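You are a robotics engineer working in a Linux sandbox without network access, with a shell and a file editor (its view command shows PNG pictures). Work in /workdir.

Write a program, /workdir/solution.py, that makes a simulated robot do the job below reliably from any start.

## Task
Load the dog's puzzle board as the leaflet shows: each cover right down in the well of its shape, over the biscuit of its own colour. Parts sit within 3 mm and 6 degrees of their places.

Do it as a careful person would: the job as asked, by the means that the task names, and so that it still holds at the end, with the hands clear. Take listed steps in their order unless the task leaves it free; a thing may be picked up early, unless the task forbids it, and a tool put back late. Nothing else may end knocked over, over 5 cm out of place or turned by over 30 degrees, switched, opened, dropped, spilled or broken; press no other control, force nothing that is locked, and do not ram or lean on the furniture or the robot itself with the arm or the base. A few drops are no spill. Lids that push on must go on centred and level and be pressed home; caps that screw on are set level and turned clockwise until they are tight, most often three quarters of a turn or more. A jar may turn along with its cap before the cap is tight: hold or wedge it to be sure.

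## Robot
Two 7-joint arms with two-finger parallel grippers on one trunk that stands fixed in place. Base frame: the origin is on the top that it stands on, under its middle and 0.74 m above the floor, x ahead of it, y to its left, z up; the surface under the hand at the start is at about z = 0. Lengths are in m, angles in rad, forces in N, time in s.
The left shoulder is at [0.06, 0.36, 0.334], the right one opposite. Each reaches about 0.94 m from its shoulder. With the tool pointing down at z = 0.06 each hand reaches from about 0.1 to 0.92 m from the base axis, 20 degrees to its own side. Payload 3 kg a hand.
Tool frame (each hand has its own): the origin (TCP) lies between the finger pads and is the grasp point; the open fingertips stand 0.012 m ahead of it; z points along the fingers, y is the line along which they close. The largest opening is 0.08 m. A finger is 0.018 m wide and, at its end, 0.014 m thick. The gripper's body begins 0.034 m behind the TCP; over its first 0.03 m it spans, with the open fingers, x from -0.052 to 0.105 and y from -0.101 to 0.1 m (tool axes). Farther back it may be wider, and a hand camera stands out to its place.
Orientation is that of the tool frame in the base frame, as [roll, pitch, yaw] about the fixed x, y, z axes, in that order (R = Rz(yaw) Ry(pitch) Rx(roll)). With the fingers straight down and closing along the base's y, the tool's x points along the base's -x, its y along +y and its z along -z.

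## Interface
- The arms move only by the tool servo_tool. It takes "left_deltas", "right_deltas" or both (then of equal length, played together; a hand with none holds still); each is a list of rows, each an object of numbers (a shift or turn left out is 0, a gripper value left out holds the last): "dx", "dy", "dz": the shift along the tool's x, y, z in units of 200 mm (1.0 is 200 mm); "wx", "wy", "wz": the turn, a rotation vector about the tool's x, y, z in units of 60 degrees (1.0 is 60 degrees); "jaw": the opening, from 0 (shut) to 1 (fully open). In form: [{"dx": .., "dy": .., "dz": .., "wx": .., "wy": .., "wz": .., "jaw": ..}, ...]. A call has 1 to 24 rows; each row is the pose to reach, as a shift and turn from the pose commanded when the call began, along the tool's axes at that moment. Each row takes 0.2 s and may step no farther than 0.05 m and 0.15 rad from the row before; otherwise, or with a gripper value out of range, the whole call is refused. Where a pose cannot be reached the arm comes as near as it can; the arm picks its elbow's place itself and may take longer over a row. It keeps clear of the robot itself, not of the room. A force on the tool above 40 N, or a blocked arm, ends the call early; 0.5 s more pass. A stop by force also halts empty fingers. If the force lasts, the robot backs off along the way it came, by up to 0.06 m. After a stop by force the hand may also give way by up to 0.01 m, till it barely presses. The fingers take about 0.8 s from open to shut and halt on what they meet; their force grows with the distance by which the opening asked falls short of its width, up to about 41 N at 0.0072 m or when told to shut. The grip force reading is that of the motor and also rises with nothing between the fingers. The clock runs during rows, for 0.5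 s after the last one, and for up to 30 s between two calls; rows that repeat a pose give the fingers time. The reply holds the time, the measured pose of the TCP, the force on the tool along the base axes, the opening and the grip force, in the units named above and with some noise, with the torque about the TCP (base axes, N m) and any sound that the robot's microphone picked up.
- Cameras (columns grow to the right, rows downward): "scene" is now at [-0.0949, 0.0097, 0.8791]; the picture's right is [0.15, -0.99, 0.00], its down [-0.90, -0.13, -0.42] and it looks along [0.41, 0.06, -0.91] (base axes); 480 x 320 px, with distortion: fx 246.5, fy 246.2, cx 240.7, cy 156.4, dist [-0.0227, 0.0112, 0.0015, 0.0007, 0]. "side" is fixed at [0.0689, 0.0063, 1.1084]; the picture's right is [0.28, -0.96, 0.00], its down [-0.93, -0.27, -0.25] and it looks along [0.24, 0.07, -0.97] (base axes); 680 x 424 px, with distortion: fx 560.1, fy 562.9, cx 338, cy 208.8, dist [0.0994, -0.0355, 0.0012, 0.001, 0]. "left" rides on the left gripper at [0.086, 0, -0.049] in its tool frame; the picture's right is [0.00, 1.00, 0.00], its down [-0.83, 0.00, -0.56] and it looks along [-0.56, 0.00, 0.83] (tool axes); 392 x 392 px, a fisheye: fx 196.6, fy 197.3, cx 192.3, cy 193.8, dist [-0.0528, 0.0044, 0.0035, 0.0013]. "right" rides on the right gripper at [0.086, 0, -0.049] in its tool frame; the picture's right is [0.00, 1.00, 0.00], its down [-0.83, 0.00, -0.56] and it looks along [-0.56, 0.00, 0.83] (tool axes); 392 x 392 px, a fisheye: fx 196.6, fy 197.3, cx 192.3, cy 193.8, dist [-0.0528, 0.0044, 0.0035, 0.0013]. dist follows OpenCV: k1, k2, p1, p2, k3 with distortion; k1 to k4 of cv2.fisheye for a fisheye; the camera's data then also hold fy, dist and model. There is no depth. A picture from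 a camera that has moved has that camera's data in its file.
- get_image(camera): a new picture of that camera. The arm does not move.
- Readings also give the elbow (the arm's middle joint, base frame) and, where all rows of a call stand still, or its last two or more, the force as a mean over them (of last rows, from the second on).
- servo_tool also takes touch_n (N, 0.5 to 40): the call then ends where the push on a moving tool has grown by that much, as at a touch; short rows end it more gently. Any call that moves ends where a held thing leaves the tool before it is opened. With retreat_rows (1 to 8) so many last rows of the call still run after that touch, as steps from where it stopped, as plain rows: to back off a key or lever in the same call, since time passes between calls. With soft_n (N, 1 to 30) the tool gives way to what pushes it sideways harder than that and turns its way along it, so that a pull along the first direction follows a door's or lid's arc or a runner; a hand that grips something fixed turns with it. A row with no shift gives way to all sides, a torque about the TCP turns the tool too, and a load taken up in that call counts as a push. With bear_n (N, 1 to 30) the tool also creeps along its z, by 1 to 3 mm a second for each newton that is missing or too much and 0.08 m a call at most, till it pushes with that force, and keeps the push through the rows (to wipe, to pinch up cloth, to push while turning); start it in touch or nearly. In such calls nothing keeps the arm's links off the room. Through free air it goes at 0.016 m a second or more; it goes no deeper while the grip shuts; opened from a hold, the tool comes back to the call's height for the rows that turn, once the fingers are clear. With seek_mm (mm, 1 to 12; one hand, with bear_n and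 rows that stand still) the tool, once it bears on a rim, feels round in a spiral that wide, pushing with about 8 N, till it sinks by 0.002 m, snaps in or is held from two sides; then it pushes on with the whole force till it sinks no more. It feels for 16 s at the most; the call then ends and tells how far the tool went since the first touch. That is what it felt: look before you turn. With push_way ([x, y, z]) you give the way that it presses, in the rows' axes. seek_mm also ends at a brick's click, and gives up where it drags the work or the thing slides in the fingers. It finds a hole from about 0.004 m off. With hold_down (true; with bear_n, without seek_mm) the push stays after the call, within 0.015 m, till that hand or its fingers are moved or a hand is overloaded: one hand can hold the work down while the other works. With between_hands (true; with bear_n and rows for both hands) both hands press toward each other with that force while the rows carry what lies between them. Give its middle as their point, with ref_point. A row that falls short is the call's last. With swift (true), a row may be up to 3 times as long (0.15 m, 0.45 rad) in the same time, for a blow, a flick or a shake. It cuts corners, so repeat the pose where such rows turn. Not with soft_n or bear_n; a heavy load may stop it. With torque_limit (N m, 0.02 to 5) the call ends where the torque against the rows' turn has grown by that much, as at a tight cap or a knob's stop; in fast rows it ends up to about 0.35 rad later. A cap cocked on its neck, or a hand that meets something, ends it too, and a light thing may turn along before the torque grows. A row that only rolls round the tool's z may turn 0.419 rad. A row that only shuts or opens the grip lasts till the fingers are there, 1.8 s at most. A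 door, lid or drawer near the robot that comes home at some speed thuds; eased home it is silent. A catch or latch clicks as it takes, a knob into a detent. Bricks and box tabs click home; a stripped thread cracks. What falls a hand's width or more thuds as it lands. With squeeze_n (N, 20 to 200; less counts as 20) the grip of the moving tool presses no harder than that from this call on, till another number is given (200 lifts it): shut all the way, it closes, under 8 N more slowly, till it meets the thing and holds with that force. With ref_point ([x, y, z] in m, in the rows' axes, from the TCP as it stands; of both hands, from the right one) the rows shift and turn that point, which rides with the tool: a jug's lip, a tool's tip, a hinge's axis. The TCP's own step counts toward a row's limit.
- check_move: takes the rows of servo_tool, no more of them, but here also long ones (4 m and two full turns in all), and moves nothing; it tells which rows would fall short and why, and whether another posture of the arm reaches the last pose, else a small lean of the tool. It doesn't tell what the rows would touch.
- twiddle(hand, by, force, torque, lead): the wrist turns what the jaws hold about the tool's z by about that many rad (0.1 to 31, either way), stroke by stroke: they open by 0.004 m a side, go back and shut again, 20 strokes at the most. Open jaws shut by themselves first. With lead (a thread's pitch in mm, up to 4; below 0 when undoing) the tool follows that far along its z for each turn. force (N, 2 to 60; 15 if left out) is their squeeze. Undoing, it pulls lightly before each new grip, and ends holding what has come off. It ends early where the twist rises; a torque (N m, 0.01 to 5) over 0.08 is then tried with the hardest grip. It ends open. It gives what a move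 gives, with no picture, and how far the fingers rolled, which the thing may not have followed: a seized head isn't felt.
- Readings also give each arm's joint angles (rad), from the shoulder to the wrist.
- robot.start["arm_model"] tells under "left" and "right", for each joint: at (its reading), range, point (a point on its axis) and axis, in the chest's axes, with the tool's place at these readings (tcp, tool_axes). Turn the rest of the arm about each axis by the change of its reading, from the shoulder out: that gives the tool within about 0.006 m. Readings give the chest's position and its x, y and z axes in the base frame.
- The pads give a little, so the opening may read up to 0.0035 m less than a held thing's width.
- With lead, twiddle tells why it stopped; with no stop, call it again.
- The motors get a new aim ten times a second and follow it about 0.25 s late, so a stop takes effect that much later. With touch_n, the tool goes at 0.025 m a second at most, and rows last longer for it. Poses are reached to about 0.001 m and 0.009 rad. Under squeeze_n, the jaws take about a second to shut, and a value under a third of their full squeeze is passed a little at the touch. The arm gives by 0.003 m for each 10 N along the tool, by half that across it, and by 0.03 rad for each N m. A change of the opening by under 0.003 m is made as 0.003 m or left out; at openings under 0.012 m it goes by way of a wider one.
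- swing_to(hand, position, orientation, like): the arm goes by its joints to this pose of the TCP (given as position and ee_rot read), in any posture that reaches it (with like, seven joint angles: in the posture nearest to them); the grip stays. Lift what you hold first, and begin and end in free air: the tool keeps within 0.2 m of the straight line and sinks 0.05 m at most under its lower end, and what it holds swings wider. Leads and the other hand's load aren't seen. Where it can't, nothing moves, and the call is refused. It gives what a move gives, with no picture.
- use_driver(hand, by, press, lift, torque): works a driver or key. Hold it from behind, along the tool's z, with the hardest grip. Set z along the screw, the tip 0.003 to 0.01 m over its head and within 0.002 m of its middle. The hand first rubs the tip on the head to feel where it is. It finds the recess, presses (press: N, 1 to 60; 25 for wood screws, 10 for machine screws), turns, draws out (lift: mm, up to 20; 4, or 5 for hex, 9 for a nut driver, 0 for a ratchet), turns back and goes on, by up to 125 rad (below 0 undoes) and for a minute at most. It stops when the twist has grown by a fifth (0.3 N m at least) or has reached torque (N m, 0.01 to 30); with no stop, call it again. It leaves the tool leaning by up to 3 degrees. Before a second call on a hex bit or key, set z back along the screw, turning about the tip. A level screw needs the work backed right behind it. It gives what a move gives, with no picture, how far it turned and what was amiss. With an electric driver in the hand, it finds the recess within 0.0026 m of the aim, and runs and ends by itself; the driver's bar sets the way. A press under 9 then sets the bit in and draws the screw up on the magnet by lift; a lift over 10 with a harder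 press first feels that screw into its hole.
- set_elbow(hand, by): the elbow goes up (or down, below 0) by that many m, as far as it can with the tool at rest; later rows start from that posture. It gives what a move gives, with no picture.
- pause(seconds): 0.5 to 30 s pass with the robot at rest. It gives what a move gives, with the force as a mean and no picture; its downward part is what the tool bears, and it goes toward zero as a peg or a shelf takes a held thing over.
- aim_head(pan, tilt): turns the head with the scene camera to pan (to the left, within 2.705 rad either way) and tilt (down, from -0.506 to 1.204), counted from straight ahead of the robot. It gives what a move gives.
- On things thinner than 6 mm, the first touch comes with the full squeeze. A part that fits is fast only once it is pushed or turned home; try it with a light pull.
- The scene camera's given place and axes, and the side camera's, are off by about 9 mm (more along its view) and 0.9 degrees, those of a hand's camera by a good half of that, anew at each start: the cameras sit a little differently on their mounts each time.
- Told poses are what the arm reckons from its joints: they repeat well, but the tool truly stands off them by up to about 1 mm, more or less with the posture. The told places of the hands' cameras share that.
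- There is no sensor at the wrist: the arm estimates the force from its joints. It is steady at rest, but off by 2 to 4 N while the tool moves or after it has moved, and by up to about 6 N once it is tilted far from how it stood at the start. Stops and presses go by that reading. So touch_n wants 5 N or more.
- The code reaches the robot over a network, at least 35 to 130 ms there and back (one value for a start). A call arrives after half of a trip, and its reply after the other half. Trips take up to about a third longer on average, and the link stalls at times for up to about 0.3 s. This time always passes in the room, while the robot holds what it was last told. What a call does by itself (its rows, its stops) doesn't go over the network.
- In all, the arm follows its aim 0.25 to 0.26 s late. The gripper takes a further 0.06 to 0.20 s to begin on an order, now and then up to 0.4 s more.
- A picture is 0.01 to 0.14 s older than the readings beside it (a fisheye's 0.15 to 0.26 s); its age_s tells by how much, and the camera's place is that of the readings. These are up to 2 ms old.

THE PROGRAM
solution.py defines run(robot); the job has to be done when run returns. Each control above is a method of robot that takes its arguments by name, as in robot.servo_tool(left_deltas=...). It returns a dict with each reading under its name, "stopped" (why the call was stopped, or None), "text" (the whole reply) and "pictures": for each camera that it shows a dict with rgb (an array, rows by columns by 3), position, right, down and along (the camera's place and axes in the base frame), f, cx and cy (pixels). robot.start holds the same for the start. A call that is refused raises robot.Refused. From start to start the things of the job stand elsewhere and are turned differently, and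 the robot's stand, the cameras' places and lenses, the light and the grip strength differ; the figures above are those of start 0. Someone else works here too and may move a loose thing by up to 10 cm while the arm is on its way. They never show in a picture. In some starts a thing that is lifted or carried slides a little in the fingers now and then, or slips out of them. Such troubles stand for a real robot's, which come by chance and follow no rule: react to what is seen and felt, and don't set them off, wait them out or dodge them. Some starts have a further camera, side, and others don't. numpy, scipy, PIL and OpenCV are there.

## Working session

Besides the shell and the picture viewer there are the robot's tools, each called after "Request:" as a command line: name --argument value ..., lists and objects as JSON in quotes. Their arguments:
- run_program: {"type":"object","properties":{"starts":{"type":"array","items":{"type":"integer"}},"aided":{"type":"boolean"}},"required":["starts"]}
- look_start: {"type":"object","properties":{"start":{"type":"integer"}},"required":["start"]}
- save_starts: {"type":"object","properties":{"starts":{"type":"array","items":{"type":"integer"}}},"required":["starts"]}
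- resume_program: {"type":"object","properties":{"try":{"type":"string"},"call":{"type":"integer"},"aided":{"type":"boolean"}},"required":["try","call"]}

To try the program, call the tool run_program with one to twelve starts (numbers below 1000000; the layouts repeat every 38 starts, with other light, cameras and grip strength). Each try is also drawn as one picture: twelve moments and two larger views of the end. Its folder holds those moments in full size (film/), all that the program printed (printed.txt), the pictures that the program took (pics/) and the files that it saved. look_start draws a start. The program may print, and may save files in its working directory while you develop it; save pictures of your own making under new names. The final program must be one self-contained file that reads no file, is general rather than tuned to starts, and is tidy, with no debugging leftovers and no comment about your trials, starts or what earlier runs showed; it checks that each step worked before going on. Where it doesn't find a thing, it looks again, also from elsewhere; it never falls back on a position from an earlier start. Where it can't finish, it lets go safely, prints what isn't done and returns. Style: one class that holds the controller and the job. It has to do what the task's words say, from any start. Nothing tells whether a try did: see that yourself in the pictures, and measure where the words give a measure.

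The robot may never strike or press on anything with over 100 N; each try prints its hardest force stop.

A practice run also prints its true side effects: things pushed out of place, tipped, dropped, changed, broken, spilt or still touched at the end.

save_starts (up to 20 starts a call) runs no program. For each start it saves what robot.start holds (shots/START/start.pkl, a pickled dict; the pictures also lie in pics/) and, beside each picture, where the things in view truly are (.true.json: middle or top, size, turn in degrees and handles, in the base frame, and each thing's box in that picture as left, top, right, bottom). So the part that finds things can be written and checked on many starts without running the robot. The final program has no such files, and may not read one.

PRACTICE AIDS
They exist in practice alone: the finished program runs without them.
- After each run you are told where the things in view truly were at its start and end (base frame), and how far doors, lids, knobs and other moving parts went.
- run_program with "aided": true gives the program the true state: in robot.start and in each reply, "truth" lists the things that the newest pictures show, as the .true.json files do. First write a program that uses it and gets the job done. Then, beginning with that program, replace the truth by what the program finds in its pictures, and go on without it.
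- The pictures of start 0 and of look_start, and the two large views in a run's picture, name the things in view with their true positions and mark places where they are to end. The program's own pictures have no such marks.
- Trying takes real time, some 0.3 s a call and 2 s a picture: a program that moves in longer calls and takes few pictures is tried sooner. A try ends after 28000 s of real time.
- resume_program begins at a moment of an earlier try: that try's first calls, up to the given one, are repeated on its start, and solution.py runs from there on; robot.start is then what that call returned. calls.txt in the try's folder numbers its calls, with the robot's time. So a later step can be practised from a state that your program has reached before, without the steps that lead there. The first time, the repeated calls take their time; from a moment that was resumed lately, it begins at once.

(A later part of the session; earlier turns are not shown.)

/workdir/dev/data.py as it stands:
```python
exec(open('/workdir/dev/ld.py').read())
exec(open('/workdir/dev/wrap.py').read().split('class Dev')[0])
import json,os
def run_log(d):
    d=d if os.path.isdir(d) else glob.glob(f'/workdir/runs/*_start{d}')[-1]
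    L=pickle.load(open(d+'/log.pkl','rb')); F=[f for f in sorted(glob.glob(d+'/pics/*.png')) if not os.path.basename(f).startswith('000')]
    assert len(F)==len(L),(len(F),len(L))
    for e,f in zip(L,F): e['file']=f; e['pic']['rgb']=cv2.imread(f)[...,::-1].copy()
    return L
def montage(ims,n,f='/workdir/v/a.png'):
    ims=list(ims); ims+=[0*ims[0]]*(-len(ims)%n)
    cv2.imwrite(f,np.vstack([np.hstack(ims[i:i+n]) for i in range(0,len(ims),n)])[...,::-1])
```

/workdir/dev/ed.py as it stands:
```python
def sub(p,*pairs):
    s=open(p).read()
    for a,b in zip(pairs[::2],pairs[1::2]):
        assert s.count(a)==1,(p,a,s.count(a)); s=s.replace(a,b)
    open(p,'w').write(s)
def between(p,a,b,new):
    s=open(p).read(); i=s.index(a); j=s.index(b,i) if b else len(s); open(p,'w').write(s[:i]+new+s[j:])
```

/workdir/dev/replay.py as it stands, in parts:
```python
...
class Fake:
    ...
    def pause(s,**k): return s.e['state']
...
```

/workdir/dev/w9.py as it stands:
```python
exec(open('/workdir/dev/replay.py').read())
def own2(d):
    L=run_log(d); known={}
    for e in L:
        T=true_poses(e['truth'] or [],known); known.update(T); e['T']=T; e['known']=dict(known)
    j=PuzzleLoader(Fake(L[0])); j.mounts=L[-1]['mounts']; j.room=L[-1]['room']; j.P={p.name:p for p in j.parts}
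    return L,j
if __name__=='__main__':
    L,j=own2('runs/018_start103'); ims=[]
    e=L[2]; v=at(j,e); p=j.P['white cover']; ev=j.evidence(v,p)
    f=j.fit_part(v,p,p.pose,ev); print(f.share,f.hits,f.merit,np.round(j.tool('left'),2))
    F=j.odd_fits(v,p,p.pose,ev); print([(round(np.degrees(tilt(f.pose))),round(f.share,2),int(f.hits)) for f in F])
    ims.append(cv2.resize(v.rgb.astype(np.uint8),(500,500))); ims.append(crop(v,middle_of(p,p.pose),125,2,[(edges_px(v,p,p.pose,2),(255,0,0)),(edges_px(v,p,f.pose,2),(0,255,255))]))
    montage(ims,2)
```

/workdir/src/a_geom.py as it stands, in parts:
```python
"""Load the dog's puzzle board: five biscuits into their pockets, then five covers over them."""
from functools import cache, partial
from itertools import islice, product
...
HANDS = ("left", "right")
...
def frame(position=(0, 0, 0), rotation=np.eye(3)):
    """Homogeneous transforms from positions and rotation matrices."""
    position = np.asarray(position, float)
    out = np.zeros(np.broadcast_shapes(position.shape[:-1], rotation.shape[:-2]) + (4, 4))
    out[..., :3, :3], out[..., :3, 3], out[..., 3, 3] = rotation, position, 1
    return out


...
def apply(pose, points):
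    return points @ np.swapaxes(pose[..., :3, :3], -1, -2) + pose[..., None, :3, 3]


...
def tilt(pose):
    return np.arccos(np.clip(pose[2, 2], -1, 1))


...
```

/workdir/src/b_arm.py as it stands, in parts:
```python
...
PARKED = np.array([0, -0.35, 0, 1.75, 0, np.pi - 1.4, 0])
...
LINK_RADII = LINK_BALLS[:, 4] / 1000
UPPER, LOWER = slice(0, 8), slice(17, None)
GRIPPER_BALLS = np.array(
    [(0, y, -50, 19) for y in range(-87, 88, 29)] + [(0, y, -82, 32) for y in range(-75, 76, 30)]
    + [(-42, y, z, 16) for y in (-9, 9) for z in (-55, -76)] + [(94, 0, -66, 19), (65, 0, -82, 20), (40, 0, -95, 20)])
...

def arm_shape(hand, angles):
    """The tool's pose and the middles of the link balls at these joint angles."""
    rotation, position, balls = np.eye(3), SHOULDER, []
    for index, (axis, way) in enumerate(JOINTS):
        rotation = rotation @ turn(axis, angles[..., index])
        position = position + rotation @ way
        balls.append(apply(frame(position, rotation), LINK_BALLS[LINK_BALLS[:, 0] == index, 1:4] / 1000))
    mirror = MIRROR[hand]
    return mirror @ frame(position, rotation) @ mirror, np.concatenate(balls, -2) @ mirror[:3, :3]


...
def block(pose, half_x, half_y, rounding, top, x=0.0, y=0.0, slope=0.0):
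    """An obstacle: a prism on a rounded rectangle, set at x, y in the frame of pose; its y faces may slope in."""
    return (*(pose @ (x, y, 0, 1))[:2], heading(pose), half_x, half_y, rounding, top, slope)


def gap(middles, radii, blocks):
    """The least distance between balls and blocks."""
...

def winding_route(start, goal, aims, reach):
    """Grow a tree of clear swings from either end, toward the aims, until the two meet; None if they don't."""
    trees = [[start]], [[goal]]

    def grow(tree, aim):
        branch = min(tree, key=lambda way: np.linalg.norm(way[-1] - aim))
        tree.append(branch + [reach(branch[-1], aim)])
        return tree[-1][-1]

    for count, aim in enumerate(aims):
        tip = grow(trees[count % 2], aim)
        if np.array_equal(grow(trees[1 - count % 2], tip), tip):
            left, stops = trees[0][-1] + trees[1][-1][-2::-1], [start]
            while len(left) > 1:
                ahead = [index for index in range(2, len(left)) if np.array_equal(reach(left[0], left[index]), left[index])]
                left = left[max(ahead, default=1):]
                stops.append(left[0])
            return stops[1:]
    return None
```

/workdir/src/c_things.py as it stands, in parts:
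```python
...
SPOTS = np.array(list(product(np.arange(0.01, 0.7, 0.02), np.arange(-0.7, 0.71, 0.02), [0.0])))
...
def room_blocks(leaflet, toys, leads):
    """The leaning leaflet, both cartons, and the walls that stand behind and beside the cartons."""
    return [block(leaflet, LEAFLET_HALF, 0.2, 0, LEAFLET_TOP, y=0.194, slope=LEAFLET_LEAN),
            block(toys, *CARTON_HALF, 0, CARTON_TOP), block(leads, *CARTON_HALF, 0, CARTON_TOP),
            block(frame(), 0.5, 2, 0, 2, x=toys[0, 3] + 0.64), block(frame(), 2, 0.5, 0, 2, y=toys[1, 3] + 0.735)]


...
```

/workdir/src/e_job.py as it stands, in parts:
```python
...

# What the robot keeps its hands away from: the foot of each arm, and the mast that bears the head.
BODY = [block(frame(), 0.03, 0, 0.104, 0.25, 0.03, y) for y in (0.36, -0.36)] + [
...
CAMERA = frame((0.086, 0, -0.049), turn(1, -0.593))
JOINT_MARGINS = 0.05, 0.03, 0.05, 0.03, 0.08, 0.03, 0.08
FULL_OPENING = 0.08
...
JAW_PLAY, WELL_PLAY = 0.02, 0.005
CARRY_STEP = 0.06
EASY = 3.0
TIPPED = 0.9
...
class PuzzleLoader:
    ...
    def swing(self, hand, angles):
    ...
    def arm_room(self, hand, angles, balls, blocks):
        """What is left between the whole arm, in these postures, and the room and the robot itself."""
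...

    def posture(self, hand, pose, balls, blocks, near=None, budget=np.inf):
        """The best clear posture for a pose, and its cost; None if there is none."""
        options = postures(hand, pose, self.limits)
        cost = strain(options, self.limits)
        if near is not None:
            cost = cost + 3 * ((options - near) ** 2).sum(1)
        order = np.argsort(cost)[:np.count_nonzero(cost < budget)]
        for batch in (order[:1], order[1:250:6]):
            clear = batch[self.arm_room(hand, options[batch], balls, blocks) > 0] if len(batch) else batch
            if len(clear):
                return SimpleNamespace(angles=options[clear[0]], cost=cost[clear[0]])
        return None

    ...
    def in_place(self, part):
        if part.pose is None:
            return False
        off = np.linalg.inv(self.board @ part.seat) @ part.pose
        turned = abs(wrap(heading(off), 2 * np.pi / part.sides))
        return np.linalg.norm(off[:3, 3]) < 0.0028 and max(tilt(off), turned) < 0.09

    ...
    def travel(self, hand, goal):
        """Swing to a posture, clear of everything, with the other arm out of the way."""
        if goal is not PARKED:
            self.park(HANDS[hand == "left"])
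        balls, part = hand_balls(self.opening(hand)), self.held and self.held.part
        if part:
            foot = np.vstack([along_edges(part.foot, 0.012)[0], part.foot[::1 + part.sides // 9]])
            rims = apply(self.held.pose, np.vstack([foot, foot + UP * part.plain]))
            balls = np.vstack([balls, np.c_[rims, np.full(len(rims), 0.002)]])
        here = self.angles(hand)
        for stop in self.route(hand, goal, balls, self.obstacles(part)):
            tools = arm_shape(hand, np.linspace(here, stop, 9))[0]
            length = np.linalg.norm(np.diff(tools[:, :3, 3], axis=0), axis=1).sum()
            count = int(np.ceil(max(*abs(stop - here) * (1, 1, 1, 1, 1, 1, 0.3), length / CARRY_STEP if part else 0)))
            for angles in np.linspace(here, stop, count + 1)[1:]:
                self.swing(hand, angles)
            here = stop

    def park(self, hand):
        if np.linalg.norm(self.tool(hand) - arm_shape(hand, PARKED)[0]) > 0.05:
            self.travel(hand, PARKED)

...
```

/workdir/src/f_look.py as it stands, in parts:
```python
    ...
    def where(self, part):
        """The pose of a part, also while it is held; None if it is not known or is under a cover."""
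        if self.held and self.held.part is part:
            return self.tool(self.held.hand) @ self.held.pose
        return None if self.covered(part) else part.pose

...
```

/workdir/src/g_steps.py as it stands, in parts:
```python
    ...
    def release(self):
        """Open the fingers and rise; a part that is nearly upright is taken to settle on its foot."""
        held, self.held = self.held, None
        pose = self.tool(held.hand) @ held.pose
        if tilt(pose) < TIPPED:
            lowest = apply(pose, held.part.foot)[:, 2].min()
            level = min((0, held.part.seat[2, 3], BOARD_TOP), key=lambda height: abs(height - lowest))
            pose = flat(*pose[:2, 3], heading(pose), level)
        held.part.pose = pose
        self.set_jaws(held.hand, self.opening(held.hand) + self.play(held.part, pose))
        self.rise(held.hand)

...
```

```bash
cd /workdir && cat src/d1_camera.py src/d2_parts.py
```

```text
# ---------------------------------------------------------------- cameras

# How far each camera is likely to sit off its told pose: shift and turn.
MOUNT_SPREAD = {"scene": (0.007, 0.011), "left": (0.004, 0.006), "right": (0.004, 0.006)}


def distort(lens, points):
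    """Pixels of points that are given in the camera's frame."""
    fisheye, fx, fy, cx, cy, *k = lens
    x, y, z = np.moveaxis(points, -1, 0)
    if fisheye:
        radius = np.hypot(x, y) + 1e-12
        angle = np.arctan2(radius, z)
        scale = angle * np.polyval(k[::-1] + [1], angle ** 2) / radius
        u, v = x * scale, y * scale
    else:
        x, y = np.clip([x, y] / np.maximum(z, 1e-6), -3, 3)
        square = x * x + y * y
        scale = np.polyval([k[4], k[1], k[0], 1], square) + 2 * k[2] * y + 2 * k[3] * x
        u, v = x * scale + k[3] * square, y * scale + k[2] * square
    return np.stack([fx * u + cx, fy * v + cy], -1)


@cache
def pixel_rays(lens, height, width):
    """The direction in which each pixel looks, in the camera's frame."""
    fisheye, fx, fy, cx, cy, *k = lens
    pixels = np.dstack(np.meshgrid(np.arange(width), np.arange(height))).astype(float)
    plain = (pixels - (cx, cy)) / (fx, fy)
    for _ in range(10):
        radius = np.linalg.norm(plain, axis=-1, keepdims=True)
        rays = np.dstack([plain * np.sinc(radius / np.pi), np.cos(radius)] if fisheye else [plain, np.ones_like(radius)])
        plain = plain + (pixels - distort(lens, rays)) / (fx, fy)
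    return unit(rays).astype(np.float32)


def new_view(camera, picture):
    """A picture with its lens and the told pose of its camera."""
    axes = Rotation.from_matrix(np.array([picture["right"], picture["down"], picture["along"]]).T).as_matrix()
    lens = (picture.get("model") == "fisheye", picture["f"], picture.get("fy", picture["f"]), picture["cx"],
            picture["cy"], *picture.get("dist", np.zeros(5)))
    rgb = np.asarray(picture["rgb"], np.float32)
    smooth = gaussian_filter(rgb, (0.6, 0.6, 0))
    dy, dx = np.gradient(np.log(smooth + 20), axis=(0, 1))
    return SimpleNamespace(camera=camera, lens=lens, told=frame(picture["position"], axes), rgb=rgb, smooth=smooth,
                           rays=pixel_rays(lens, *rgb.shape[:2]), contrast=np.stack([dx * dx, dx * dy, dy * dy], -1).sum(2))


def project(view, points, eye=None):
    eye = view.pose if eye is None else eye
    return distort(view.lens, (points - eye[:3, 3]) @ eye[:3, :3])


def sample(image, pixels, outside=0.0):
    """The values of an image between its pixels."""
    if image.ndim == 3:
        return np.stack([sample(layer, pixels, outside) for layer in np.moveaxis(image, -1, 0)], -1)
    return map_coordinates(image, [pixels[..., 1], pixels[..., 0]], order=1, cval=outside)


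def on_level(origin, ways, height):
    """Where rays from a point meet a level plane; far away for those that don't."""
    with np.errstate(divide="ignore"):
        length = (height - origin[..., 2]) / ways[..., 2]
    return origin + ways * np.where(length > 0, np.minimum(length, 9), 9)[..., None]


def box(pose, low, high):
    """A solid that hides what lies behind it: its pose and its two corners."""
    return pose, np.array(low, np.float32), np.array(high, np.float32)


def depth_of(view, boxes, balls=np.zeros((0, 4))):
    """How far each pixel sees before it meets one of these solids."""
    depth = np.where(view.rays[..., 2] > (0.46 if view.lens[0] else 0), np.float32(9), 0)
    for pose, low, high in boxes:
        eye = (np.linalg.inv(pose) @ view.pose).astype(np.float32)
        ways = np.tensordot(eye[:3, :3], view.rays, (1, 2)) + 1e-9
        one, other = ((corner - eye[:3, 3])[:, None, None] / ways for corner in (low, high))
        near, far = np.minimum(one, other).max(0), np.maximum(one, other).min(0)
        depth = np.where((near < far) & (near > 0), np.minimum(depth, near), depth)
    for middle, radius in zip(apply(np.linalg.inv(view.pose), balls[:, :3]).astype(np.float32), balls[:, 3]):
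        distance = np.linalg.norm(middle)
        if distance > radius + 0.005 and middle[2] > -radius:
            covered = view.rays @ middle > np.sqrt(distance ** 2 - radius ** 2)
            depth[covered] = np.minimum(depth[covered], distance - radius / 2)
    return depth


def body_boxes():
    """What hides the bench of the mast and of the arms' feet."""
    boxes = [box(frame(), (-0.11, -0.03, 0), (0.075, 0.03, 0.11)), box(frame(), (-0.3, -0.035, 0), (0, 0.035, 0.25)),
             box(frame(), (-0.057, -0.057, 0), (0.057, 0.057, 0.06))]
    for foot in frame([(0, SHOULDER[1], 0), (0, -SHOULDER[1], 0)]):
        boxes += [box(foot, (-0.1, -0.066, 0), (0.126, 0.066, 0.16)), box(foot, (-0.11, -0.105, 0), (0.09, 0.105, 0.09))]
    return boxes


def gripper_boxes(tool, opening):
    """What a hand's own camera sees of the gripper and its fingers."""
    boxes, pad = [box(tool, (-0.06, -0.11, -0.1), (0.033, 0.11, -0.033))], opening / 2
    for side in (tool, tool @ flat(0, 0, np.pi)):
        boxes += [box(side, (-0.01, pad - 0.001, -0.014), (0.01, pad + 0.016, 0.013)),
                  box(side, (-0.013, pad - 0.001, -0.04), (0.013, pad + 0.031, -0.008))]
    return boxes


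def room_boxes(leaflet, toys, leads):
    leaning = leaflet @ frame(rotation=turn(0, -np.arctan(LEAFLET_LEAN)))
    corner = np.add(CARTON_HALF, 0.006)
    return [box(leaning, (-LEAFLET_HALF - 0.006, -0.012, -0.1), (LEAFLET_HALF + 0.006, 0.15, 0.305))] + [
        box(carton, (*-corner, 0), (*corner, CARTON_TOP + 0.006)) for carton in (toys, leads)]


# ---------------------------------------------------------------- fitting edges

def profiles(view, points, ways, reach):
    """Lines of pixels across the edges that run through these points; they run out to the right of each edge."""
    pixels = project(view, points)
    along = unit(project(view, points + 1e-4 * ways) - pixels)
    across = along[:, ::-1] * (-1, 1)
    steps = np.arange(-reach - 2, reach + 2.01, 0.5)
    lines = pixels[:, None] + steps[:, None] * across[:, None]
    colours = sum(sample(view.smooth, lines + side * along[:, None]) for side in (-0.8, 0, 0.8)) / 3
    return SimpleNamespace(pixels=pixels, across=across, steps=steps, lines=lines, colours=colours)


def strongest(cut, rise, favour, least):
    """On each line the pixel where the rise peaks, counted by favour, and whether it is strong enough."""
    peaks = np.zeros(rise.shape, bool)
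    peaks[:, 4:-4] = (rise[:, 4:-4] >= rise[:, 3:-5]) & (rise[:, 4:-4] > rise[:, 5:-3])
    merit = peaks * favour * (1 - 0.5 * (cut.steps / cut.steps[-1]) ** 2)
    best, line = np.maximum(merit.argmax(1), 1), np.arange(len(rise))
    before, top, after = (rise[line, best + side] for side in (-1, 0, 1))
    offset = cut.steps[best] + 0.25 * np.clip((before - after) / (before - 2 * top + after - 1e-9), -1, 1)
    return cut.pixels + offset[:, None] * cut.across, merit[line, best] > least


def misses(view, marks, pose, eye=None):
    """By how many pixels the marked points of a thing at this pose miss the edges found for them."""
    return ((project(view, apply(pose, marks.points), eye) - marks.found) * marks.across).sum(1)


def solve(errors, spread, changes, width, rounds):
    """The changes, within their likely spread, that make most errors small; errors beyond width count little."""
    for _ in range(rounds):
        now = errors(changes)
        slopes = np.array([errors(changes + 0.01 * step) - now for step in np.diag(spread)]) / 0.01
        weighted = slopes * 0.3 / (width ** 2 + now ** 2)
        normal = weighted @ slopes.T + np.eye(len(spread))
        changes = changes - spread * np.linalg.solve(normal, weighted @ now + changes / spread)
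    return changes


def align(view, mark, place, spread, reaches, changes=np.zeros(6)):
    """Lay a thing's edges on those of a picture. place gives its pose from small changes; mark finds the edges."""
    for reach in reaches:
        marks = mark(place(changes), reach)
        changes = solve(lambda tried: misses(view, marks, place(tried)), np.array(spread), changes, max(0.35, reach / 4), 3)
    hits = np.count_nonzero(abs(misses(view, marks, place(changes))) < 1)
    return SimpleNamespace(view=view, pose=place(changes), marks=marks, hits=hits, share=hits / max(marks.sought, 1))


# ---------------------------------------------------------------- seeing the board

RIMS = [polygon(sides, inner, BOARD_TOP, x, y) for x, y, sides, inner, _ in WELLS.values()]


def on_board_top(points):
    """Which points, in the board's frame, are over its top face and not over a well."""
    solid = (abs(points[..., :2]) < BOARD_HALF).all(-1)
    for x, y, sides, inner, _ in WELLS.values():
        facing = turn(2, np.arange(sides) * 2 * np.pi / sides)[:, :2, 1]
        solid &= ((x, y) - points[..., :2]).dot(facing.T).max(-1) > inner
    return solid


def find_board(view):
    """Where the board's outline and wells best match the picture as it would look from straight above."""
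    pitch, half = 0.003, 68
    grid = np.stack(np.meshgrid(np.arange(-0.1, 0.9, pitch), np.arange(-0.6, 0.6, pitch), BOARD_TOP), -1)[:, :, 0]
    pixels = project(view, grid)
    light = gaussian_filter(np.log(sample(view.smooth.mean(-1), pixels) + 8), 0.7)
    slope = np.dstack(np.gradient(light))
    slope *= ((sample(view.depth, pixels) > 8) / (np.linalg.norm(slope, axis=-1) + 0.04))[..., None]
    patch = np.stack(np.meshgrid(*[np.arange(-half, half + 1) * pitch] * 2, 0), -1)[:, :, 0]
    weight = np.where((abs(patch[..., :2]) < np.subtract(BOARD_HALF, 0.012)).all(-1), 1, 0.4)
    model = np.dstack([gaussian_filter(on_board_top(patch) * 1.0, 0.8), weight])
    found = []
    for yaw in np.radians(np.arange(0, 360, 3)):
        turned = sample(model, (patch @ turn(2, yaw))[..., :2] / pitch + half)
        template = turned[..., 1:] * np.dstack(np.gradient(turned[..., 0]))
        scores = cv2.matchTemplate(slope.astype(np.float32), template.astype(np.float32), cv2.TM_CCORR)
        _, score, _, (column, row) = cv2.minMaxLoc(scores / np.linalg.norm(template, axis=-1).sum())
        found.append((score, *grid[row + half, column + half, :2], yaw))
    score, *place = max(found)
    return flat(*place) if score > 0.2 else None


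def board_marks(view, depth, board, reach):
    """Points on the edges of the board's top face, where the picture has them, and the way across each edge."""
    spacing = max(0.003, 2.5 * np.linalg.norm(view.pose[:3, 3] - board[:3, 3]) / view.lens[1])
    edges = [along_edges(rim[::-1], spacing, 0.003) for rim in RIMS]
    edges.append(along_edges(rectangle(*BOARD_HALF, BOARD_TOP), 2.5 * spacing, 0.008))
    points, ways = (np.vstack(pieces) for pieces in zip(*edges))
    cut = profiles(view, apply(board, points), ways @ board[:3, :3].T, reach)
    distance = np.linalg.norm(apply(board, points) - view.pose[:3, 3], axis=1)
    open_to_view = sample(depth, cut.lines).min(1) > distance
    light = cut.colours.mean(-1)
    fall = -np.gradient(light, axis=1)
    found, strong = strongest(cut, fall, fall / (light.mean(1, keepdims=True) + 8), 0.015)
    keep, on_rim = strong & open_to_view, np.arange(len(points)) < len(points) - len(edges[-1][0])
    return SimpleNamespace(points=points[keep], found=found[keep], across=cut.across[keep],
                           sought=np.count_nonzero(keep | open_to_view & on_rim))


def fit_board(view, depth, guess, reach, play):
    """Fit the board's edges from a guess; it may also rise and tilt by some play, to make up for the camera's errors."""
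    spread = (0.01, 0.01, play, 2 * play, 2 * play, 0.04)
    reaches = [one for one in (12, 8, 5, 3, 2, 2) if one <= reach]
    return align(view, partial(board_marks, view, depth), lambda changes: guess @ nudge(changes), spread, reaches)


def board_in(view, guess, reach):
    """A list of at most one good fit of the board, which allows for a camera whose errors aren't known yet."""
    fits = [] if guess is None else [fit_board(view, view.depth, guess, reach, 0.008)]
    return [fit for fit in fits if fit.share > 0.6]


def fit_mounts(fits, board):
    """The board's pose, and how each camera sits off its told pose, from fits of the board in several views."""
    def unpack(changes):
        return board @ flat(*changes[:3]), dict(zip(MOUNT_SPREAD, map(nudge, changes[3:].reshape(-1, 6))))

    def errors(changes):
        pose, mounts = unpack(changes)
        return np.concatenate([misses(fit.view, fit.marks, pose, fit.view.told @ mounts[fit.view.camera]) for fit in fits])

    spread = np.r_[0.03, 0.03, 0.05, np.repeat(list(MOUNT_SPREAD.values()), 3)]
    changes = np.zeros(len(spread))
    for width in (5, 1.5, 0.4):
        changes = solve(errors, spread, changes, width, 4)
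    return unpack(changes)


# ---------------------------------------------------------------- seeing the parts

# For each colour, how it is told from wood: weights of red over green, green over blue, brightness and 1.
COLOUR_WEIGHTS = {"black": (-20.9, -17.9, -3.2, -11.0), "red": (14.8, -18.5, -1.0, -7.4),
                  "green": (-33.7, 5.9, -3.1, -9.8), "white": (-20.0, -12.9, -0.4, -6.2),
                  "yellow": (-6.7, 28.0, -1.5, -6.7)}


def colour_maps(view):
    """How likely each pixel is of each colour, judged against the wood round it."""
    rgb, weights = gaussian_filter(view.rgb, (0.8, 0.8, 0)), np.array(list(COLOUR_WEIGHTS.values()), np.float32)
    red, green, blue = np.moveaxis(np.log((rgb + 10) / (300 - rgb)), -1, 0)
    traits = np.dstack([red - green, green - blue, green])
    traits -= np.median(traits[view.bench if view.bench.sum() > 500 else view.depth > 0], 0)
    wood = view.bench & (traits @ weights[:, :3].T + weights[:, 3] < 0).all(-1)
    around = cv2.GaussianBlur(np.dstack([traits * wood[..., None], wood]), (0, 0), 14)
    traits -= around[..., :3] / (around[..., 3:] + 0.02)
    odds = np.exp(np.minimum(traits @ weights[:, :3].T + weights[:, 3], 60))
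    maps = dict(zip(COLOUR_WEIGHTS, np.moveaxis(odds / (1 + odds.sum(-1, keepdims=True)), -1, 0)))
    grey, light = maps["black"] + maps["white"], 0.5 + 0.5 * np.tanh(3 * (traits[..., 2] + 0.1))
    return dict(maps, black=grey * (1 - 0.7 * light), white=grey * (0.3 + 0.7 * light))


def ahead(view, pose):
    """Whether the camera faces this place."""
    return unit(pose[:3, 3] - view.pose[:3, 3]) @ view.pose[:3, 2] > 0.45


def blur(view, pose):
    """The length of bench that one pixel covers at this place."""
    way = view.pose[:3, 3] - pose[..., :3, 3]
    return (way ** 2).sum(-1) / (np.maximum(way[..., 2], 0.01) * view.lens[1])


def outlines(view, thing, pose, floor=0.0):
    """The pixels round each solid of a thing, with all that lies under the floor raised to it."""
    return [project(view, np.maximum(apply(pose, solid), (-9, -9, floor))) for solid in thing.solids]


def paint(image, polygons, value):
    for pixels in polygons:
        cv2.fillConvexPoly(image, cv2.convexHull(np.round(pixels * 16).astype(np.int32)), value, shift=4)
    return image


def plain_level(thing, pose):
    """The height above which a thing shows its own colour; upright walls mirror the wood."""
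    return pose[2, 3] + thing.plain if tilt(pose) < 0.1 else 0.0


def match(view, thing, pose, yaws, evidence, floor=0.0):
    """Shift and turn a thing on its level until its outline best covers the evidence (1 for, -1 against, 0 hidden)."""
    half, wide = 36, 72
    for turns in (yaws, (0, -0.08, 0.08), (0,)):
        middle = middle_of(thing, pose)[None]
        centre = project(view, middle)[0]
        scale = 26 / np.linalg.norm(np.vstack(outlines(view, thing, pose)) - centre, axis=1).max()
        patch = cv2.warpAffine(evidence, np.c_[np.eye(2) * scale, wide - scale * centre], (2 * wide + 1,) * 2)
        found = []
        for yaw in turns:
            turned = flat(*middle[0, :2], yaw) @ flat(*-middle[0, :2], 0) @ pose
            template = np.zeros((2 * half + 1,) * 2, np.float32)
            for level, weight in ((floor, 0.35), (plain_level(thing, pose), 1)):
                paint(template, [(pixels - centre) * scale + half for pixels in outlines(view, thing, turned, max(level, floor))], weight)
            _, score, _, corner = cv2.minMaxLoc(cv2.matchTemplate(patch, template, cv2.TM_CCORR))
            found.append((score, corner, turned, template))
        _, (column, row), pose, template = max(found, key=lambda one: one[0])
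        slope = (project(view, middle + 0.001 * np.eye(3)[:2]) - centre).T / 0.001
        shift = np.linalg.lstsq(slope, np.array([column + half - wide, row + half - wide]) / scale, rcond=None)[0]
        pose = flat(*shift, 0) @ pose
    window = patch[row:row + 2 * half + 1, column:column + 2 * half + 1]
    coloured, ring = np.maximum(window, 0), cv2.dilate(template, np.ones((15, 15))) * (template == 0) > 0
    return SimpleNamespace(pose=pose, shown=(window[ring] != 0).mean(),
                           overlap=(template * coloured).sum() / ((template * abs(window)).sum() + coloured[ring].sum() + 1))


def votes(view, part, pose, evidence):
    """The evidence within the outline of a part's upper faces."""
    return evidence[paint(np.zeros(evidence.shape, np.uint8), outlines(view, part, pose, plain_level(part, pose)), 1) > 0]


def seen_edges(thing, eye):
    """The points on a thing's outline and creases that show from a place in its frame, and their directions."""
    found = []
    for index, (_, rows) in enumerate(thing.shape):
        points, _, one, other = np.moveaxis(rows, 1, 0)
        facing = [((eye - points) * normals).sum(1) > 0 for normals in (one, other)]
        rows = rows[(facing[0] != facing[1]) | (facing[0] & ((one * other).sum(1) < 0.85))]
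        for planes, _ in thing.shape[:index] + thing.shape[index + 1:]:
            rate = (eye - rows[:, 0]) @ planes[:, :3].T + 1e-12
            crossing = (0.0003 - rows[:, 0] @ planes[:, :3].T - planes[:, 3]) / rate
            rows = rows[np.where(rate < 0, crossing, 0).max(1).clip(0) > np.where(rate > 0, crossing, 1).min(1)]
        found.append(rows)
    return np.moveaxis(np.vstack(found), 1, 0)[:2]


def behind_board(view, board, points):
    """Which points the board hides."""
    eye, points = (np.linalg.inv(board) @ view.pose)[:3, 3], apply(np.linalg.inv(board), points)
    return (points[:, 2] < BOARD_TOP) & on_board_top(on_level(points, eye - points, BOARD_TOP))


def open_edges(view, thing, board, depth, pose):
    """Those of a thing's edge points that nothing hides, and their directions in the room."""
    points, ways = seen_edges(thing, (np.linalg.inv(pose) @ view.pose)[:3, 3])
    world = apply(pose, points)
    free = sample(depth, project(view, world)) > np.linalg.norm(world - view.pose[:3, 3], axis=1)
    free &= ~behind_board(view, board, world - UP * 0.0005)
    return points[free], ways[free] @ pose[:3, :3].T


def thing_marks(view, edges, pose, reach):
    """Points on a thing's edges, where the picture has them, and the way across each edge."""
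    points, ways = edges(pose)
    cut = profiles(view, apply(pose, points), ways, reach)
    change = np.linalg.norm(np.gradient(cut.colours, axis=1), axis=-1)
    found, keep = strongest(cut, change, np.sqrt(change / (cut.colours.mean((1, 2))[:, None] + 15)), 0.15)
    return SimpleNamespace(points=points[keep], found=found[keep], across=cut.across[keep], sought=len(points))


def rummage(view, edges, place, spread):
    """Of many likely changes to a thing's pose, the one that lays its edges on the strongest edges of the picture."""
    chance, best = np.random.default_rng(0), np.zeros((1, 6))
    for scale in (1, 0.5, 0.25):
        pose = place(best[0])
        points, ways = edges(pose)
        points, ways = (rows[::1 + len(rows) // 120] for rows in (points, ways))
        x, y = profiles(view, apply(pose, points), ways, 0).across.T
        tried = np.vstack([best, chance.choice(best, 500) + chance.normal(0, scale * spread, (500, 6))])
        contrast = (sample(view.contrast, project(view, apply(place(tried), points))) * np.c_[x * x, 2 * x * y, y * y]).sum(-1)
        strength = np.sqrt(np.sqrt(np.maximum(contrast, 0))).sum(1)
        best = tried[np.argsort(-strength * (1 - 0.008 * ((tried / spread) ** 2).sum(1)))[:12]]
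    return best[0]


def fit_thing(view, thing, board, depth, pose, spread, about=None):
    """Fit a thing's edges from a guess; it may shift and turn by this spread, about its middle or in another frame."""
    about = frame(middle_of(thing, pose)) if about is None else about
    inside, spread = np.linalg.inv(about) @ pose, np.maximum(spread, 1e-5)
    edges = partial(open_edges, view, thing, board, cv2.erode(depth, np.ones((5, 5))))

    def place(changes):
        return about @ nudge(changes) @ inside

    return align(view, partial(thing_marks, view, edges), place, spread, (2, 1.5), rummage(view, edges, place, spread))
```

```bash
cd /workdir && ls -t dev | head -70 | tr '\n' ' '; echo; cat dev/x1.py; grep -l "route" dev/*.py
```

```text
y1.py x8.py x1.py wrap_vis.py x6.py x7.py x5.py sum.sh x4.py wrap_stage.py x3.py replay.py mkres.py x2.py w9.py wrap.py w8.py w7.py w6.py w1.py ed.py w5.py v1.py w4.py v6d.py w3.py w1.pkl w2.py v6c.py v6b.py v9.py v8.py v7.py v6.py v5.py labels.pkl v4.py v3b.py v3.py v2.py data.py t6.py t8.py t3.py t7.py wrap_run.py t5.py t2.py wrap_truth.py t4.py mast.py top.py t1.py ov.py ld.py col.py truth.py fix21.pkl r3.py cv.py room.py cam.py g.py fixL0.npy r2.py base.py r1.py 
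exec(open('/workdir/dev/w9.py').read().rsplit("\nif __name__",1)[0])
L,j=own('runs/017_start104'); e=L[8]; goto(j,e); j.held=None; j.board=e['board']
rng=np.random.default_rng(int(sys.argv[4])); kind=sys.argv[1]; k=int(sys.argv[2]); out=[]
for n in range(int(sys.argv[3])):
    p=j.P[rng.choice(list(WELLS))+' '+kind]; idx=[q.name for q in j.parts].index(p.name)
    for i,q in enumerate(j.parts): q.pose=j.board@q.seat if i<idx else L[7]['known'][q.name]
    B=j.obstacles(p)+BODY
    while True:
        x,y,az=rng.uniform((.16,-.55,-np.pi),(.45,.4,np.pi))
        if gap(np.array([[x,y,0]]),.045 if p.cover else .025,B)>0: break
    p.pose=flat(x,y,az)@resting(p,p.tipped[k]); t0=time.time()
    try: pl=j.next_plan(p); r=f'{pl.part.name==p.name} {pl.hand} c{pl.cost:.1f} lean {np.degrees(np.arccos(-pl.grip.pose[2,2])):.0f} w{1000*pl.grip.width:.0f} rest {np.degrees(tilt(pl.target)):.0f}'
    except AttributeError: r='NONE'
    out.append((round(np.degrees(np.arctan2(p.pose[1,2],p.pose[0,2]))),f'{p.colour:7}{x:.2f} {y:5.2f} {r} {time.time()-t0:.0f}s'))
for o in sorted(out): print(*o)
print('none',sum('NONE' in o[1] for o in out),'of',len(out))
dev/t7.py
```

```bash
cd /workdir && cat dev/t7.py dev/t6.py | head -90; head -30 dev/v2.py; cat dev/v1.py | head -30; ls shots | wc -l; grep -n "gap(\|_room(" src/*.py | cut -c1-150
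```

```text
exec(open('/workdir/dev/t3.py').read().split("if __name__")[0])
def simulate(j,parts=None,verbose=True):
    cur={h:PARKED for h in HANDS}; j.angles=lambda h:cur[h]; out=[]
    for p in parts or j.parts:
      for n in range(6):
        if p.pose is None or j.in_place(p): break
        try: pl=j.next_plan(p)
        except RuntimeError as e: out.append(str(e)); break
        h=pl.hand; cur[HANDS[h=='left']]=PARKED; g=pl.grip
        try:
            t0=time.time(); r1=j.route(h,pl.start.angles,hand_balls(g.width+JAW_PLAY),j.obstacles()); cur[h]=pl.start.angles
            foot=apply(np.linalg.inv(g.pose),along_edges(pl.part.foot,.012)[0]); b=np.vstack([hand_balls(g.width),np.c_[foot,np.full(len(foot),.002)]])
            r2=j.route(h,pl.end.angles,b,j.obstacles(pl.part)); cur[h]=pl.end.angles
            if time.time()-t0>1.5 or len(r1)>3 or len(r2)>3 or pl.cost>8: out.append(f'{pl.part.name} {h} c{pl.cost:.1f} lean {np.degrees(np.arcsin(g.pose[2,0])):.0f} stops {len(r1)} {len(r2)} {time.time()-t0:.1f}s')
        except RuntimeError as e: out.append(f'{pl.part.name} c{pl.cost:.1f} {e} {time.time()-t0:.1f}s'); pl.part.bad_grips.add((h,g.number)); continue
        pl.part.pose=pl.target
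    return out
if __name__=='__main__':
    j=world(31); j.parts[2].pose=flat(0.156,-0.414,np.radians(65)); print(simulate(j,j.parts[:3]))
    for s in map(int,sys.argv[1:]): print(s,simulate(world(s)))
exec(open('/workdir/dev/t3.py').read().split("if __name__")[0])
j=world(31)
for p in j.parts[:2]: p.pose=j.board@p.seat
p=j.parts[2]; p.pose=flat(0.156,-0.414,np.radians(65)); bl=j.obstacles(p)
for g in grips(False):
    pose=p.pose@g.pose; b=hand_balls(g.width+JAW_PLAY); r=j.hand_room(pose,b,bl)
    if r>0:
        for up in (0,.01,.02,.03,.05):
            o=postures('right',frame(pose[:3,2]*up/pose[2,2])@pose,j.limits); print(up,len(o),len(o) and (j.arm_room('right',o,b,bl).max(),o[j.arm_room('right',o,b,bl).argmax()]))
print(j.limits)
exec(open('/workdir/dev/v1.py').read().rsplit("\nif __name__",1)[0])
def load_run(s):
    L=run_log(s); f=os.path.dirname(L[0]['file'])+'/../cal.pkl'
    if not os.path.exists(f): pickle.dump(calib(L,False)[:2],open(f,'wb'))
    b,m=pickle.load(open(f,'rb')); known={}
    for e in L:
        T=true_poses(e['truth'] or [],known); known.update({k:v for k,v in T.items()}); e['T']=T; e['known']=dict(known); e['m']=m; e['b']=b
    return L
def crop(v,P,half,k,lines=(),gamma=.7):
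    u=np.round(project(v,P[None])[0]).astype(int); M=np.array([[k,0,k*(half-u[0])+(k-1)/2],[0,k,k*(half-u[1])+(k-1)/2]],float)
    im=cv2.warpAffine(v.rgb,M,(2*half*k,2*half*k),flags=cv2.INTER_CUBIC); im=(255*np.clip(im/255,0,1)**gamma).astype(np.uint8)
    for pts,col in lines:
        for q in pts@M[:,:2].T+M[:,2]: cv2.circle(im,tuple(np.round(q*8).astype(int)),6,col,-1,cv2.LINE_AA,3)
    return im
if __name__=='__main__':
    ims=[]
    L=load_run('72')
    for e in L:
        if e['tag'][1:3]==['inspect','take'] and e['focus'] in e['T']:
            v=make(e,e['m']); P=e['T'][e['focus']]; c='cover' in e['focus']
            ims.append(cv2.resize(crop(v,P[:3,3]+UP*(.025 if c else .007),64 if c else 40,4),(384,384),interpolation=cv2.INTER_AREA if c else cv2.INTER_CUBIC))
    montage(ims[-12:],4)
exec(open('/workdir/dev/data.py').read())
import time
from truth import layout
def base_balls():
    return np.array([(x,s*.36,z,r) for s in(1,-1) for x,z,r in((.06,.02,.078),(.06,.09,.066),(0,0,.1),(-.04,0,.1))])
def make(e,mounts=None):
    v=new_view(e['cam'],e['pic']); v.pose=v.told@(mounts[e['cam']] if mounts else np.eye(4)); st=e['state']
    boxes=[box(frame(),(-.11,-.03,0),(.075,.03,.11)),box(frame(),(-.3,-.035,0),(0,.035,.25)),box(frame(),(-.057,-.057,0),(.057,.057,.06))]; balls=[]
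    for y in(.36,-.36): boxes+=[box(frame((0,y,0)),(-.1,-.066,0),(.126,.066,.16)),box(frame((0,y,0)),(-.11,-.105,0),(.09,.105,.09))]
    for h in HANDS:
        tool=frame(st[h+'_position'],Rotation.from_euler('xyz',st[h+'_ee_rot']).as_matrix()); o=st[h+'_opening']/2
        balls.append(np.c_[arm_shape(h,np.array(st[h+'_joint angles']))[1],LINK_RADII+.008])
        if h==e['cam']:
            v.tool=tool
            boxes.append(box(tool,(-.06,-.11,-.1),(.033,.11,-.033)))
            for t in(tool,tool@flat(0,0,np.pi)): boxes+=[box(t,(-.01,o-.001,-.014),(.01,o+.016,.013)),box(t,(-.013,o-.001,-.04),(.013,o+.031,-.008))]
        else: b=hand_balls(2*o); balls.append(np.c_[apply(tool,b[:,:3]),b[:,3]+.005])
    v.depth=v.cluttered=depth_of(v,boxes,np.vstack(balls)); return v

def vec(M): return np.r_[M[:3,3]*1000,Rotation.from_matrix(M[:3,:3]).as_rotvec()*1000].round(1)
def calib(L,verbose=True):
    m={c:np.eye(4) for c in MOUNT_SPREAD}; t0=time.time()
    T=true_poses(L[1]['truth'],{})['puzzle board']; err=lambda b:np.r_[1000*(b-T)[:2,3],np.degrees(wrap(heading(b)-heading(T)))].round(1)
    F=[];o=[]
    for i,e in enumerate(L):
        if i and e['tag'][1]!='calibrate': break
        v=make(e,m)
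        if i<2: b=find_board(v)
        f=fit_board(v,v.depth,b,12 if i else 3,.008); F.append(f); o.append(round(f.share,2))
        b,m=fit_mounts(F,b)
38
src/b_arm.py:83:def gap(middles, radii, blocks):
src/b_arm.py:93:def ball_gap(middles, radii, others, other_radii):
src/c_things.py:96:def new_room():
src/e_job.py:103:    def hand_room(self, tools, balls, blocks):
src/e_job.py:107:        return np.minimum.reduce([gap(middles, padded, blocks), gap(middles, radii, BODY), (middles[..., 2] - radii).min(-1)])
src/e_job.py:109:    def arm_room(self, hand, angles, balls, blocks):
src/e_job.py:117:            self.hand_room(tools, balls, blocks), gap(*free, blocks) - 0.015, gap(*free, BODY),
src/e_job.py:119:            ball_gap(lower, lower_radii, links[..., UPPER, :], LINK_RADII[UPPER]) - 0.045,
src/e_job.py:120:            ball_gap(*free, PARKED_LINKS[other], LINK_RADII) - 0.045])
src/e_job.py:130:            clear = batch[self.arm_room(hand, options[batch], balls, blocks) > 0] if len(batch) else batch
src/e_job.py:140:            if lift is not along or self.hand_room(frame(np.outer((0.3, 0.6), lift)) @ pose, balls, blocks).min() > 0:
src/e_job.py:164:            if self.hand_room(tool, taking, blocks) < 0:
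src/e_job.py:166:            free = self.hand_room(targets @ grip.pose, leaving, blocks) > 0
src/e_job.py:182:        room = gap(spots[:, None], np.linalg.norm(part.foot[0]), blocks)
src/e_job.py:184:        free = (room > 0.018) & (gap(spots[:, None], 0.11, BODY + list(away_from)) > 0)
src/e_job.py:249:                if self.hand_room(part.pose @ ideal.grip.pose, balls, part_blocks(other, other.pose)) < 0:
src/e_job.py:273:        margin = np.minimum(self.arm_room(hand, stops[:2], balls, blocks).min() - 0.002, 0.008)
src/e_job.py:281:            blocked = np.flatnonzero(self.arm_room(hand, way, balls, blocks) <= margin)
src/e_job.py:332:            found = self.hand_room(pose, balls, blocks) > 0.015 and self.posture(hand, pose, balls, blocks, budget=1.5)
src/f_look.py:226:        part.unseen &= self.on_bench(SPOTS) & (gap(SPOTS[:, None], 0.02, BODY + room_blocks(*self.room)) > 0)
src/f_look.py:239:    def find_room(self, view):
src/f_look.py:243:        for thing, aside in zip(new_room(), (0, 0.45, -0.45)):
src/f_look.py:262:        self.find_room(overview)
src/f_look.py:270:                    self.find_room(overview)
src/f_look.py:271:        self.find_room(overview)
src/g_steps.py:39:                or self.hand_room(pose, self.open_hand(part, part.pose, grip), self.obstacles(part)) < -0.0015):
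```

```bash
cd /workdir && cp -r src dev/src_023 && python - <<'E'
exec(open('dev/ed.py').read())
between('src/b_arm.py','def gap(middles','def winding_route','''def gaps(middles, radii, blocks):
    """The distance from a set of balls to each block."""
    x, y, yaw, half_x, half_y, rounding, top, slope = np.array(blocks).T
    dx, dy, z = middles[..., 0, None] - x, middles[..., 1, None] - y, middles[..., 2, None]
    along = abs(dx * np.cos(yaw) + dy * np.sin(yaw)) - half_x
    across = (abs(dy * np.cos(yaw) - dx * np.sin(yaw)) - half_y + slope * np.minimum(z, top)) / np.hypot(1, slope)
    beside = np.sqrt(np.maximum(along, 0) ** 2 + np.maximum(across, 0) ** 2) - rounding
    return (np.sqrt(np.maximum(beside, 0) ** 2 + np.maximum(z - top, 0) ** 2) - np.reshape(radii, (-1, 1))).min(-2)


def ball_gaps(middles, radii, others, other_radii):
    """The distance from a set of balls to each of some others."""
    apart = np.linalg.norm(middles[..., :, None, :] - others[..., None, :, :], axis=-1)
    return (apart - radii[:, None] - other_radii).min(-2)


def hand_gaps(tools, balls, blocks):
    """What is left between a hand, at these poses, and each thing that stands still."""
    middles, radii = apply(tools, balls[:, :3]), balls[:, 3]
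    padded = radii + np.where(radii > 0.015, 0.005, 0.002)
    return np.concatenate([gaps(middles, padded, blocks), gaps(middles, radii, BODY + [BENCH])], -1)


def hand_room(tools, balls, blocks):
    return hand_gaps(tools, balls, blocks).min(-1)


def arm_gaps(hand, angles, balls, blocks):
    """What is left between a whole arm, in these postures, and each thing and each piece of the robot."""
    tools, links = arm_shape(hand, angles)
    gripper, free = balls[:len(GRIPPER_BALLS)], (links[..., UPPER.stop:, :], LINK_RADII[UPPER.stop:])
    lower = np.concatenate([links[..., LOWER, :], apply(tools, gripper[:, :3])], -2)
    return np.concatenate([
        hand_gaps(tools, balls, blocks), gaps(*free, blocks + [BENCH]) - 0.015, gaps(*free, BODY),
        ball_gaps(lower, np.r_[LINK_RADII[LOWER], gripper[:, 3]], links[..., UPPER, :], LINK_RADII[UPPER]) - 0.045,
        ball_gaps(*free, PARKED_LINKS[other_hand(hand)], LINK_RADII) - 0.045], -1)


''')
sub('src/b_arm.py','''def gaps(middles''','''# What the hands keep away from: the bench, the foot of each arm, the mast that bears the head, a parked arm.
BENCH = block(frame(), 9, 9, 0, 0)
BODY = [block(frame(), 0.03, 0, 0.104, 0.25, 0.03, y) for y in (0.36, -0.36)] + [
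    block(frame(), 0, 0, 0.055, 0.06), block(frame(), 0.09, 0.026, 0, 0.108, -0.018),
    block(frame(), 0.055, 0, 0.04, 1.0, -0.06)]
PARKED_LINKS = {hand: arm_shape(hand, PARKED)[1] for hand in HANDS}


def gaps(middles''','def arm_shape(hand','''def other_hand(hand):
    return HANDS[hand == "left"]


def arm_shape(hand''')
between('src/e_job.py','# What the robot keeps its hands','JOINT_MARGINS','')
between('src/e_job.py','    def hand_room(self','    def posture(self','')
for f in ('src/e_job.py','src/g_steps.py'):
    s=open(f).read().replace('self.hand_room(','hand_room('); open(f,'w').write(s)
sub('src/e_job.py',
'batch[self.arm_room(hand, options[batch], balls, blocks) > 0]','batch[arm_gaps(hand, options[batch], balls, blocks).min(1) > 0]',
'gap(spots[:, None], np.linalg.norm(part.foot[0]), blocks)','gaps(spots[:, None], np.linalg.norm(part.foot[0]), blocks).min(1)',
'gap(spots[:, None], 0.11, BODY + list(away_from)) > 0','gaps(spots[:, None], 0.11, BODY + list(away_from)).min(1) > 0',
'margin = np.minimum(self.arm_room(hand, stops[:2], balls, blocks).min() - 0.002, 0.008)','margins = np.minimum(arm_gaps(hand, stops[:2], balls, blocks).min(0) - 0.002, SWING_ROOM)',
'np.flatnonzero(self.arm_room(hand, way, balls, blocks) <= margin)','np.flatnonzero((arm_gaps(hand, way, balls, blocks) <= margins).any(1))',
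'CARRY_STEP = 0.06\n','CARRY_STEP, SWING_ROOM = 0.06, 0.012\n',
'self.park(HANDS[hand == "left"])','self.park(other_hand(hand))',
'''            for angles in np.linspace(here, stop, count + 1)[1:]:
                self.swing(hand, angles)
''','''            for angles in np.linspace(here, stop, count + 1)[1:-1]:
                with suppress(self.robot.Refused):
                    self.swing(hand, angles)
            self.swing(hand, stop)
''',
'''        held = self.held
        if held and self.opening''','''        held = self.held
        if held and "left the tool" in (self.state["stopped"] or ""):
            self.state = dict(self.robot.pause(seconds=1), stopped=self.state["stopped"])
        if held and self.opening''',
'np.linalg.norm(off[:3, 3]) < 0.0028 and max(tilt(off), turned) < 0.09','np.linalg.norm(off[:3, 3]) < 0.0025 and tilt(off) < 0.09 and turned < 0.07')
sub('src/f_look.py','gap(SPOTS[:, None], 0.02, BODY + room_blocks(*self.room)) > 0','gaps(SPOTS[:, None], 0.02, BODY + room_blocks(*self.room)).min(1) > 0')
sub('src/a_geom.py','from functools import','from contextlib import suppress\nfrom functools import')
E
grep -n "CAMERA" src/*.py; head -12 dev/data.py; cat dev/t3.py | head -30; cat dev/truth.py
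```

```text
exec(open('/workdir/dev/ld.py').read())
exec(open('/workdir/dev/wrap.py').read().split('class Dev')[0])
import json,os
def run_log(d):
    d=d if os.path.isdir(d) else glob.glob(f'/workdir/runs/*_start{d}')[-1]
    L=pickle.load(open(d+'/log.pkl','rb')); F=[f for f in sorted(glob.glob(d+'/pics/*.png')) if not os.path.basename(f).startswith('000')]
    assert len(F)==len(L),(len(F),len(L))
    for e,f in zip(L,F): e['file']=f; e['pic']['rgb']=cv2.imread(f)[...,::-1].copy()
    return L
def montage(ims,n,f='/workdir/v/a.png'):
    ims=list(ims); ims+=[0*ims[0]]*(-len(ims)%n)
    cv2.imwrite(f,np.vstack([np.hstack(ims[i:i+n]) for i in range(0,len(ims),n)])[...,::-1])
exec(open('/workdir/dev/ld.py').read())
import time
from truth import layout
def world(s):
    d=pickle.load(open(f'/workdir/shots/{s}/start.pkl','rb')); T=layout(s)
    j=PuzzleLoader(SimpleNamespace(start=d)); P=lambda t:flat(t[0],t[1],t[3],t[2])
    T.setdefault('leads',T.get('toys',0)+np.array([.005,-.89,0,.087])); T.setdefault('toys',T['leads']-np.array([.005,-.89,0,.087]))
    j.board=P(T['board']); j.room=room_blocks(P(T['leaflet'])@flat(0,-.0965,0),P(T['toys']),P(T['leads']))
    for p in j.parts:
        k=tuple(p.name.split()); p.pose=P(T[k]) if k in T else None
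    return j
if __name__=='__main__':
  for s in map(int,sys.argv[1:]) if len(sys.argv)>1 else range(38):
    j=world(s); o=[]; N=0; t0=time.time()
    for p in j.parts:
      for n in range(6):
        if p.pose is None or j.in_place(p): break
        try: pl=j.next_plan(p)
        except RuntimeError as e: o.append('\n  !! '+str(e)); break
        g=pl.grip.pose; lean=np.degrees(np.arcsin(g[2,0]))
        if pl.cost>7.5 or pl.part is not p: o.append(f"\n   {p.name}/{pl.part.name} {pl.final} {pl.hand[0]} c{pl.cost:.1f} lean{lean:.0f} sh{1000*np.hypot(*g[:2,3]):.0f} w{pl.grip.width*1000:.0f} q3 {pl.start.angles[2]:.1f} q5 {pl.start.angles[4]:.1f}")
        pl.part.pose=pl.target; N+=1
    print(s,f'{time.time()-t0:.1f}s',N,*o)
import json,glob,numpy as np
COV={'round cover':'green','square cover':'red','six-sided cover':'black','three-sided cover':'yellow','five-sided cover':'white'}
ORDER=['green','red','black','yellow','white']
def label(things,T=None):
    """truth list -> dict with axis-centred positions"""
    T={} if T is None else T
    bones=[t for t in things if t['name']=='bone biscuit']
    for i,t in enumerate(things):
        n=t['name']; c=np.array(t['centre'],float); a=np.radians(t['yaw'])
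        if n=='bone biscuit':
            if len(bones)==5: col=ORDER[[id(b) for b in bones].index(id(t))]
            elif i+1<len(things) and things[i+1]['name'] in COV and (i==0 or things[i-1]['name']!='bone biscuit'): col=COV[things[i+1]['name']]
            else: continue
            T.setdefault((col,'biscuit'),np.r_[c[:2],t['foot_top_z'][0],a])
        elif n in COV:
            col=COV[n]
            off={'yellow':0.0125,'white':0.0032}.get(col,0)
            c[:2]-=off*np.array([-np.sin(a),np.cos(a)])
            T[(col,'cover')]=np.r_[c[:2],t['foot_top_z'][0],a]
        else: T[{'puzzle board':'board','leaflet':'leaflet','dog toys carton':'toys','dog leads carton':'leads'}[n]]=np.r_[c[:2],0,a]
    return T
def layout(s):
    T={}
    Ls=[json.load(open(f))['things'] for f in glob.glob(f'/workdir/shots/{s}/pics/*.true.json')]
    for L in sorted(Ls,key=lambda L:-len(L)): label(L,T)
    return T
```

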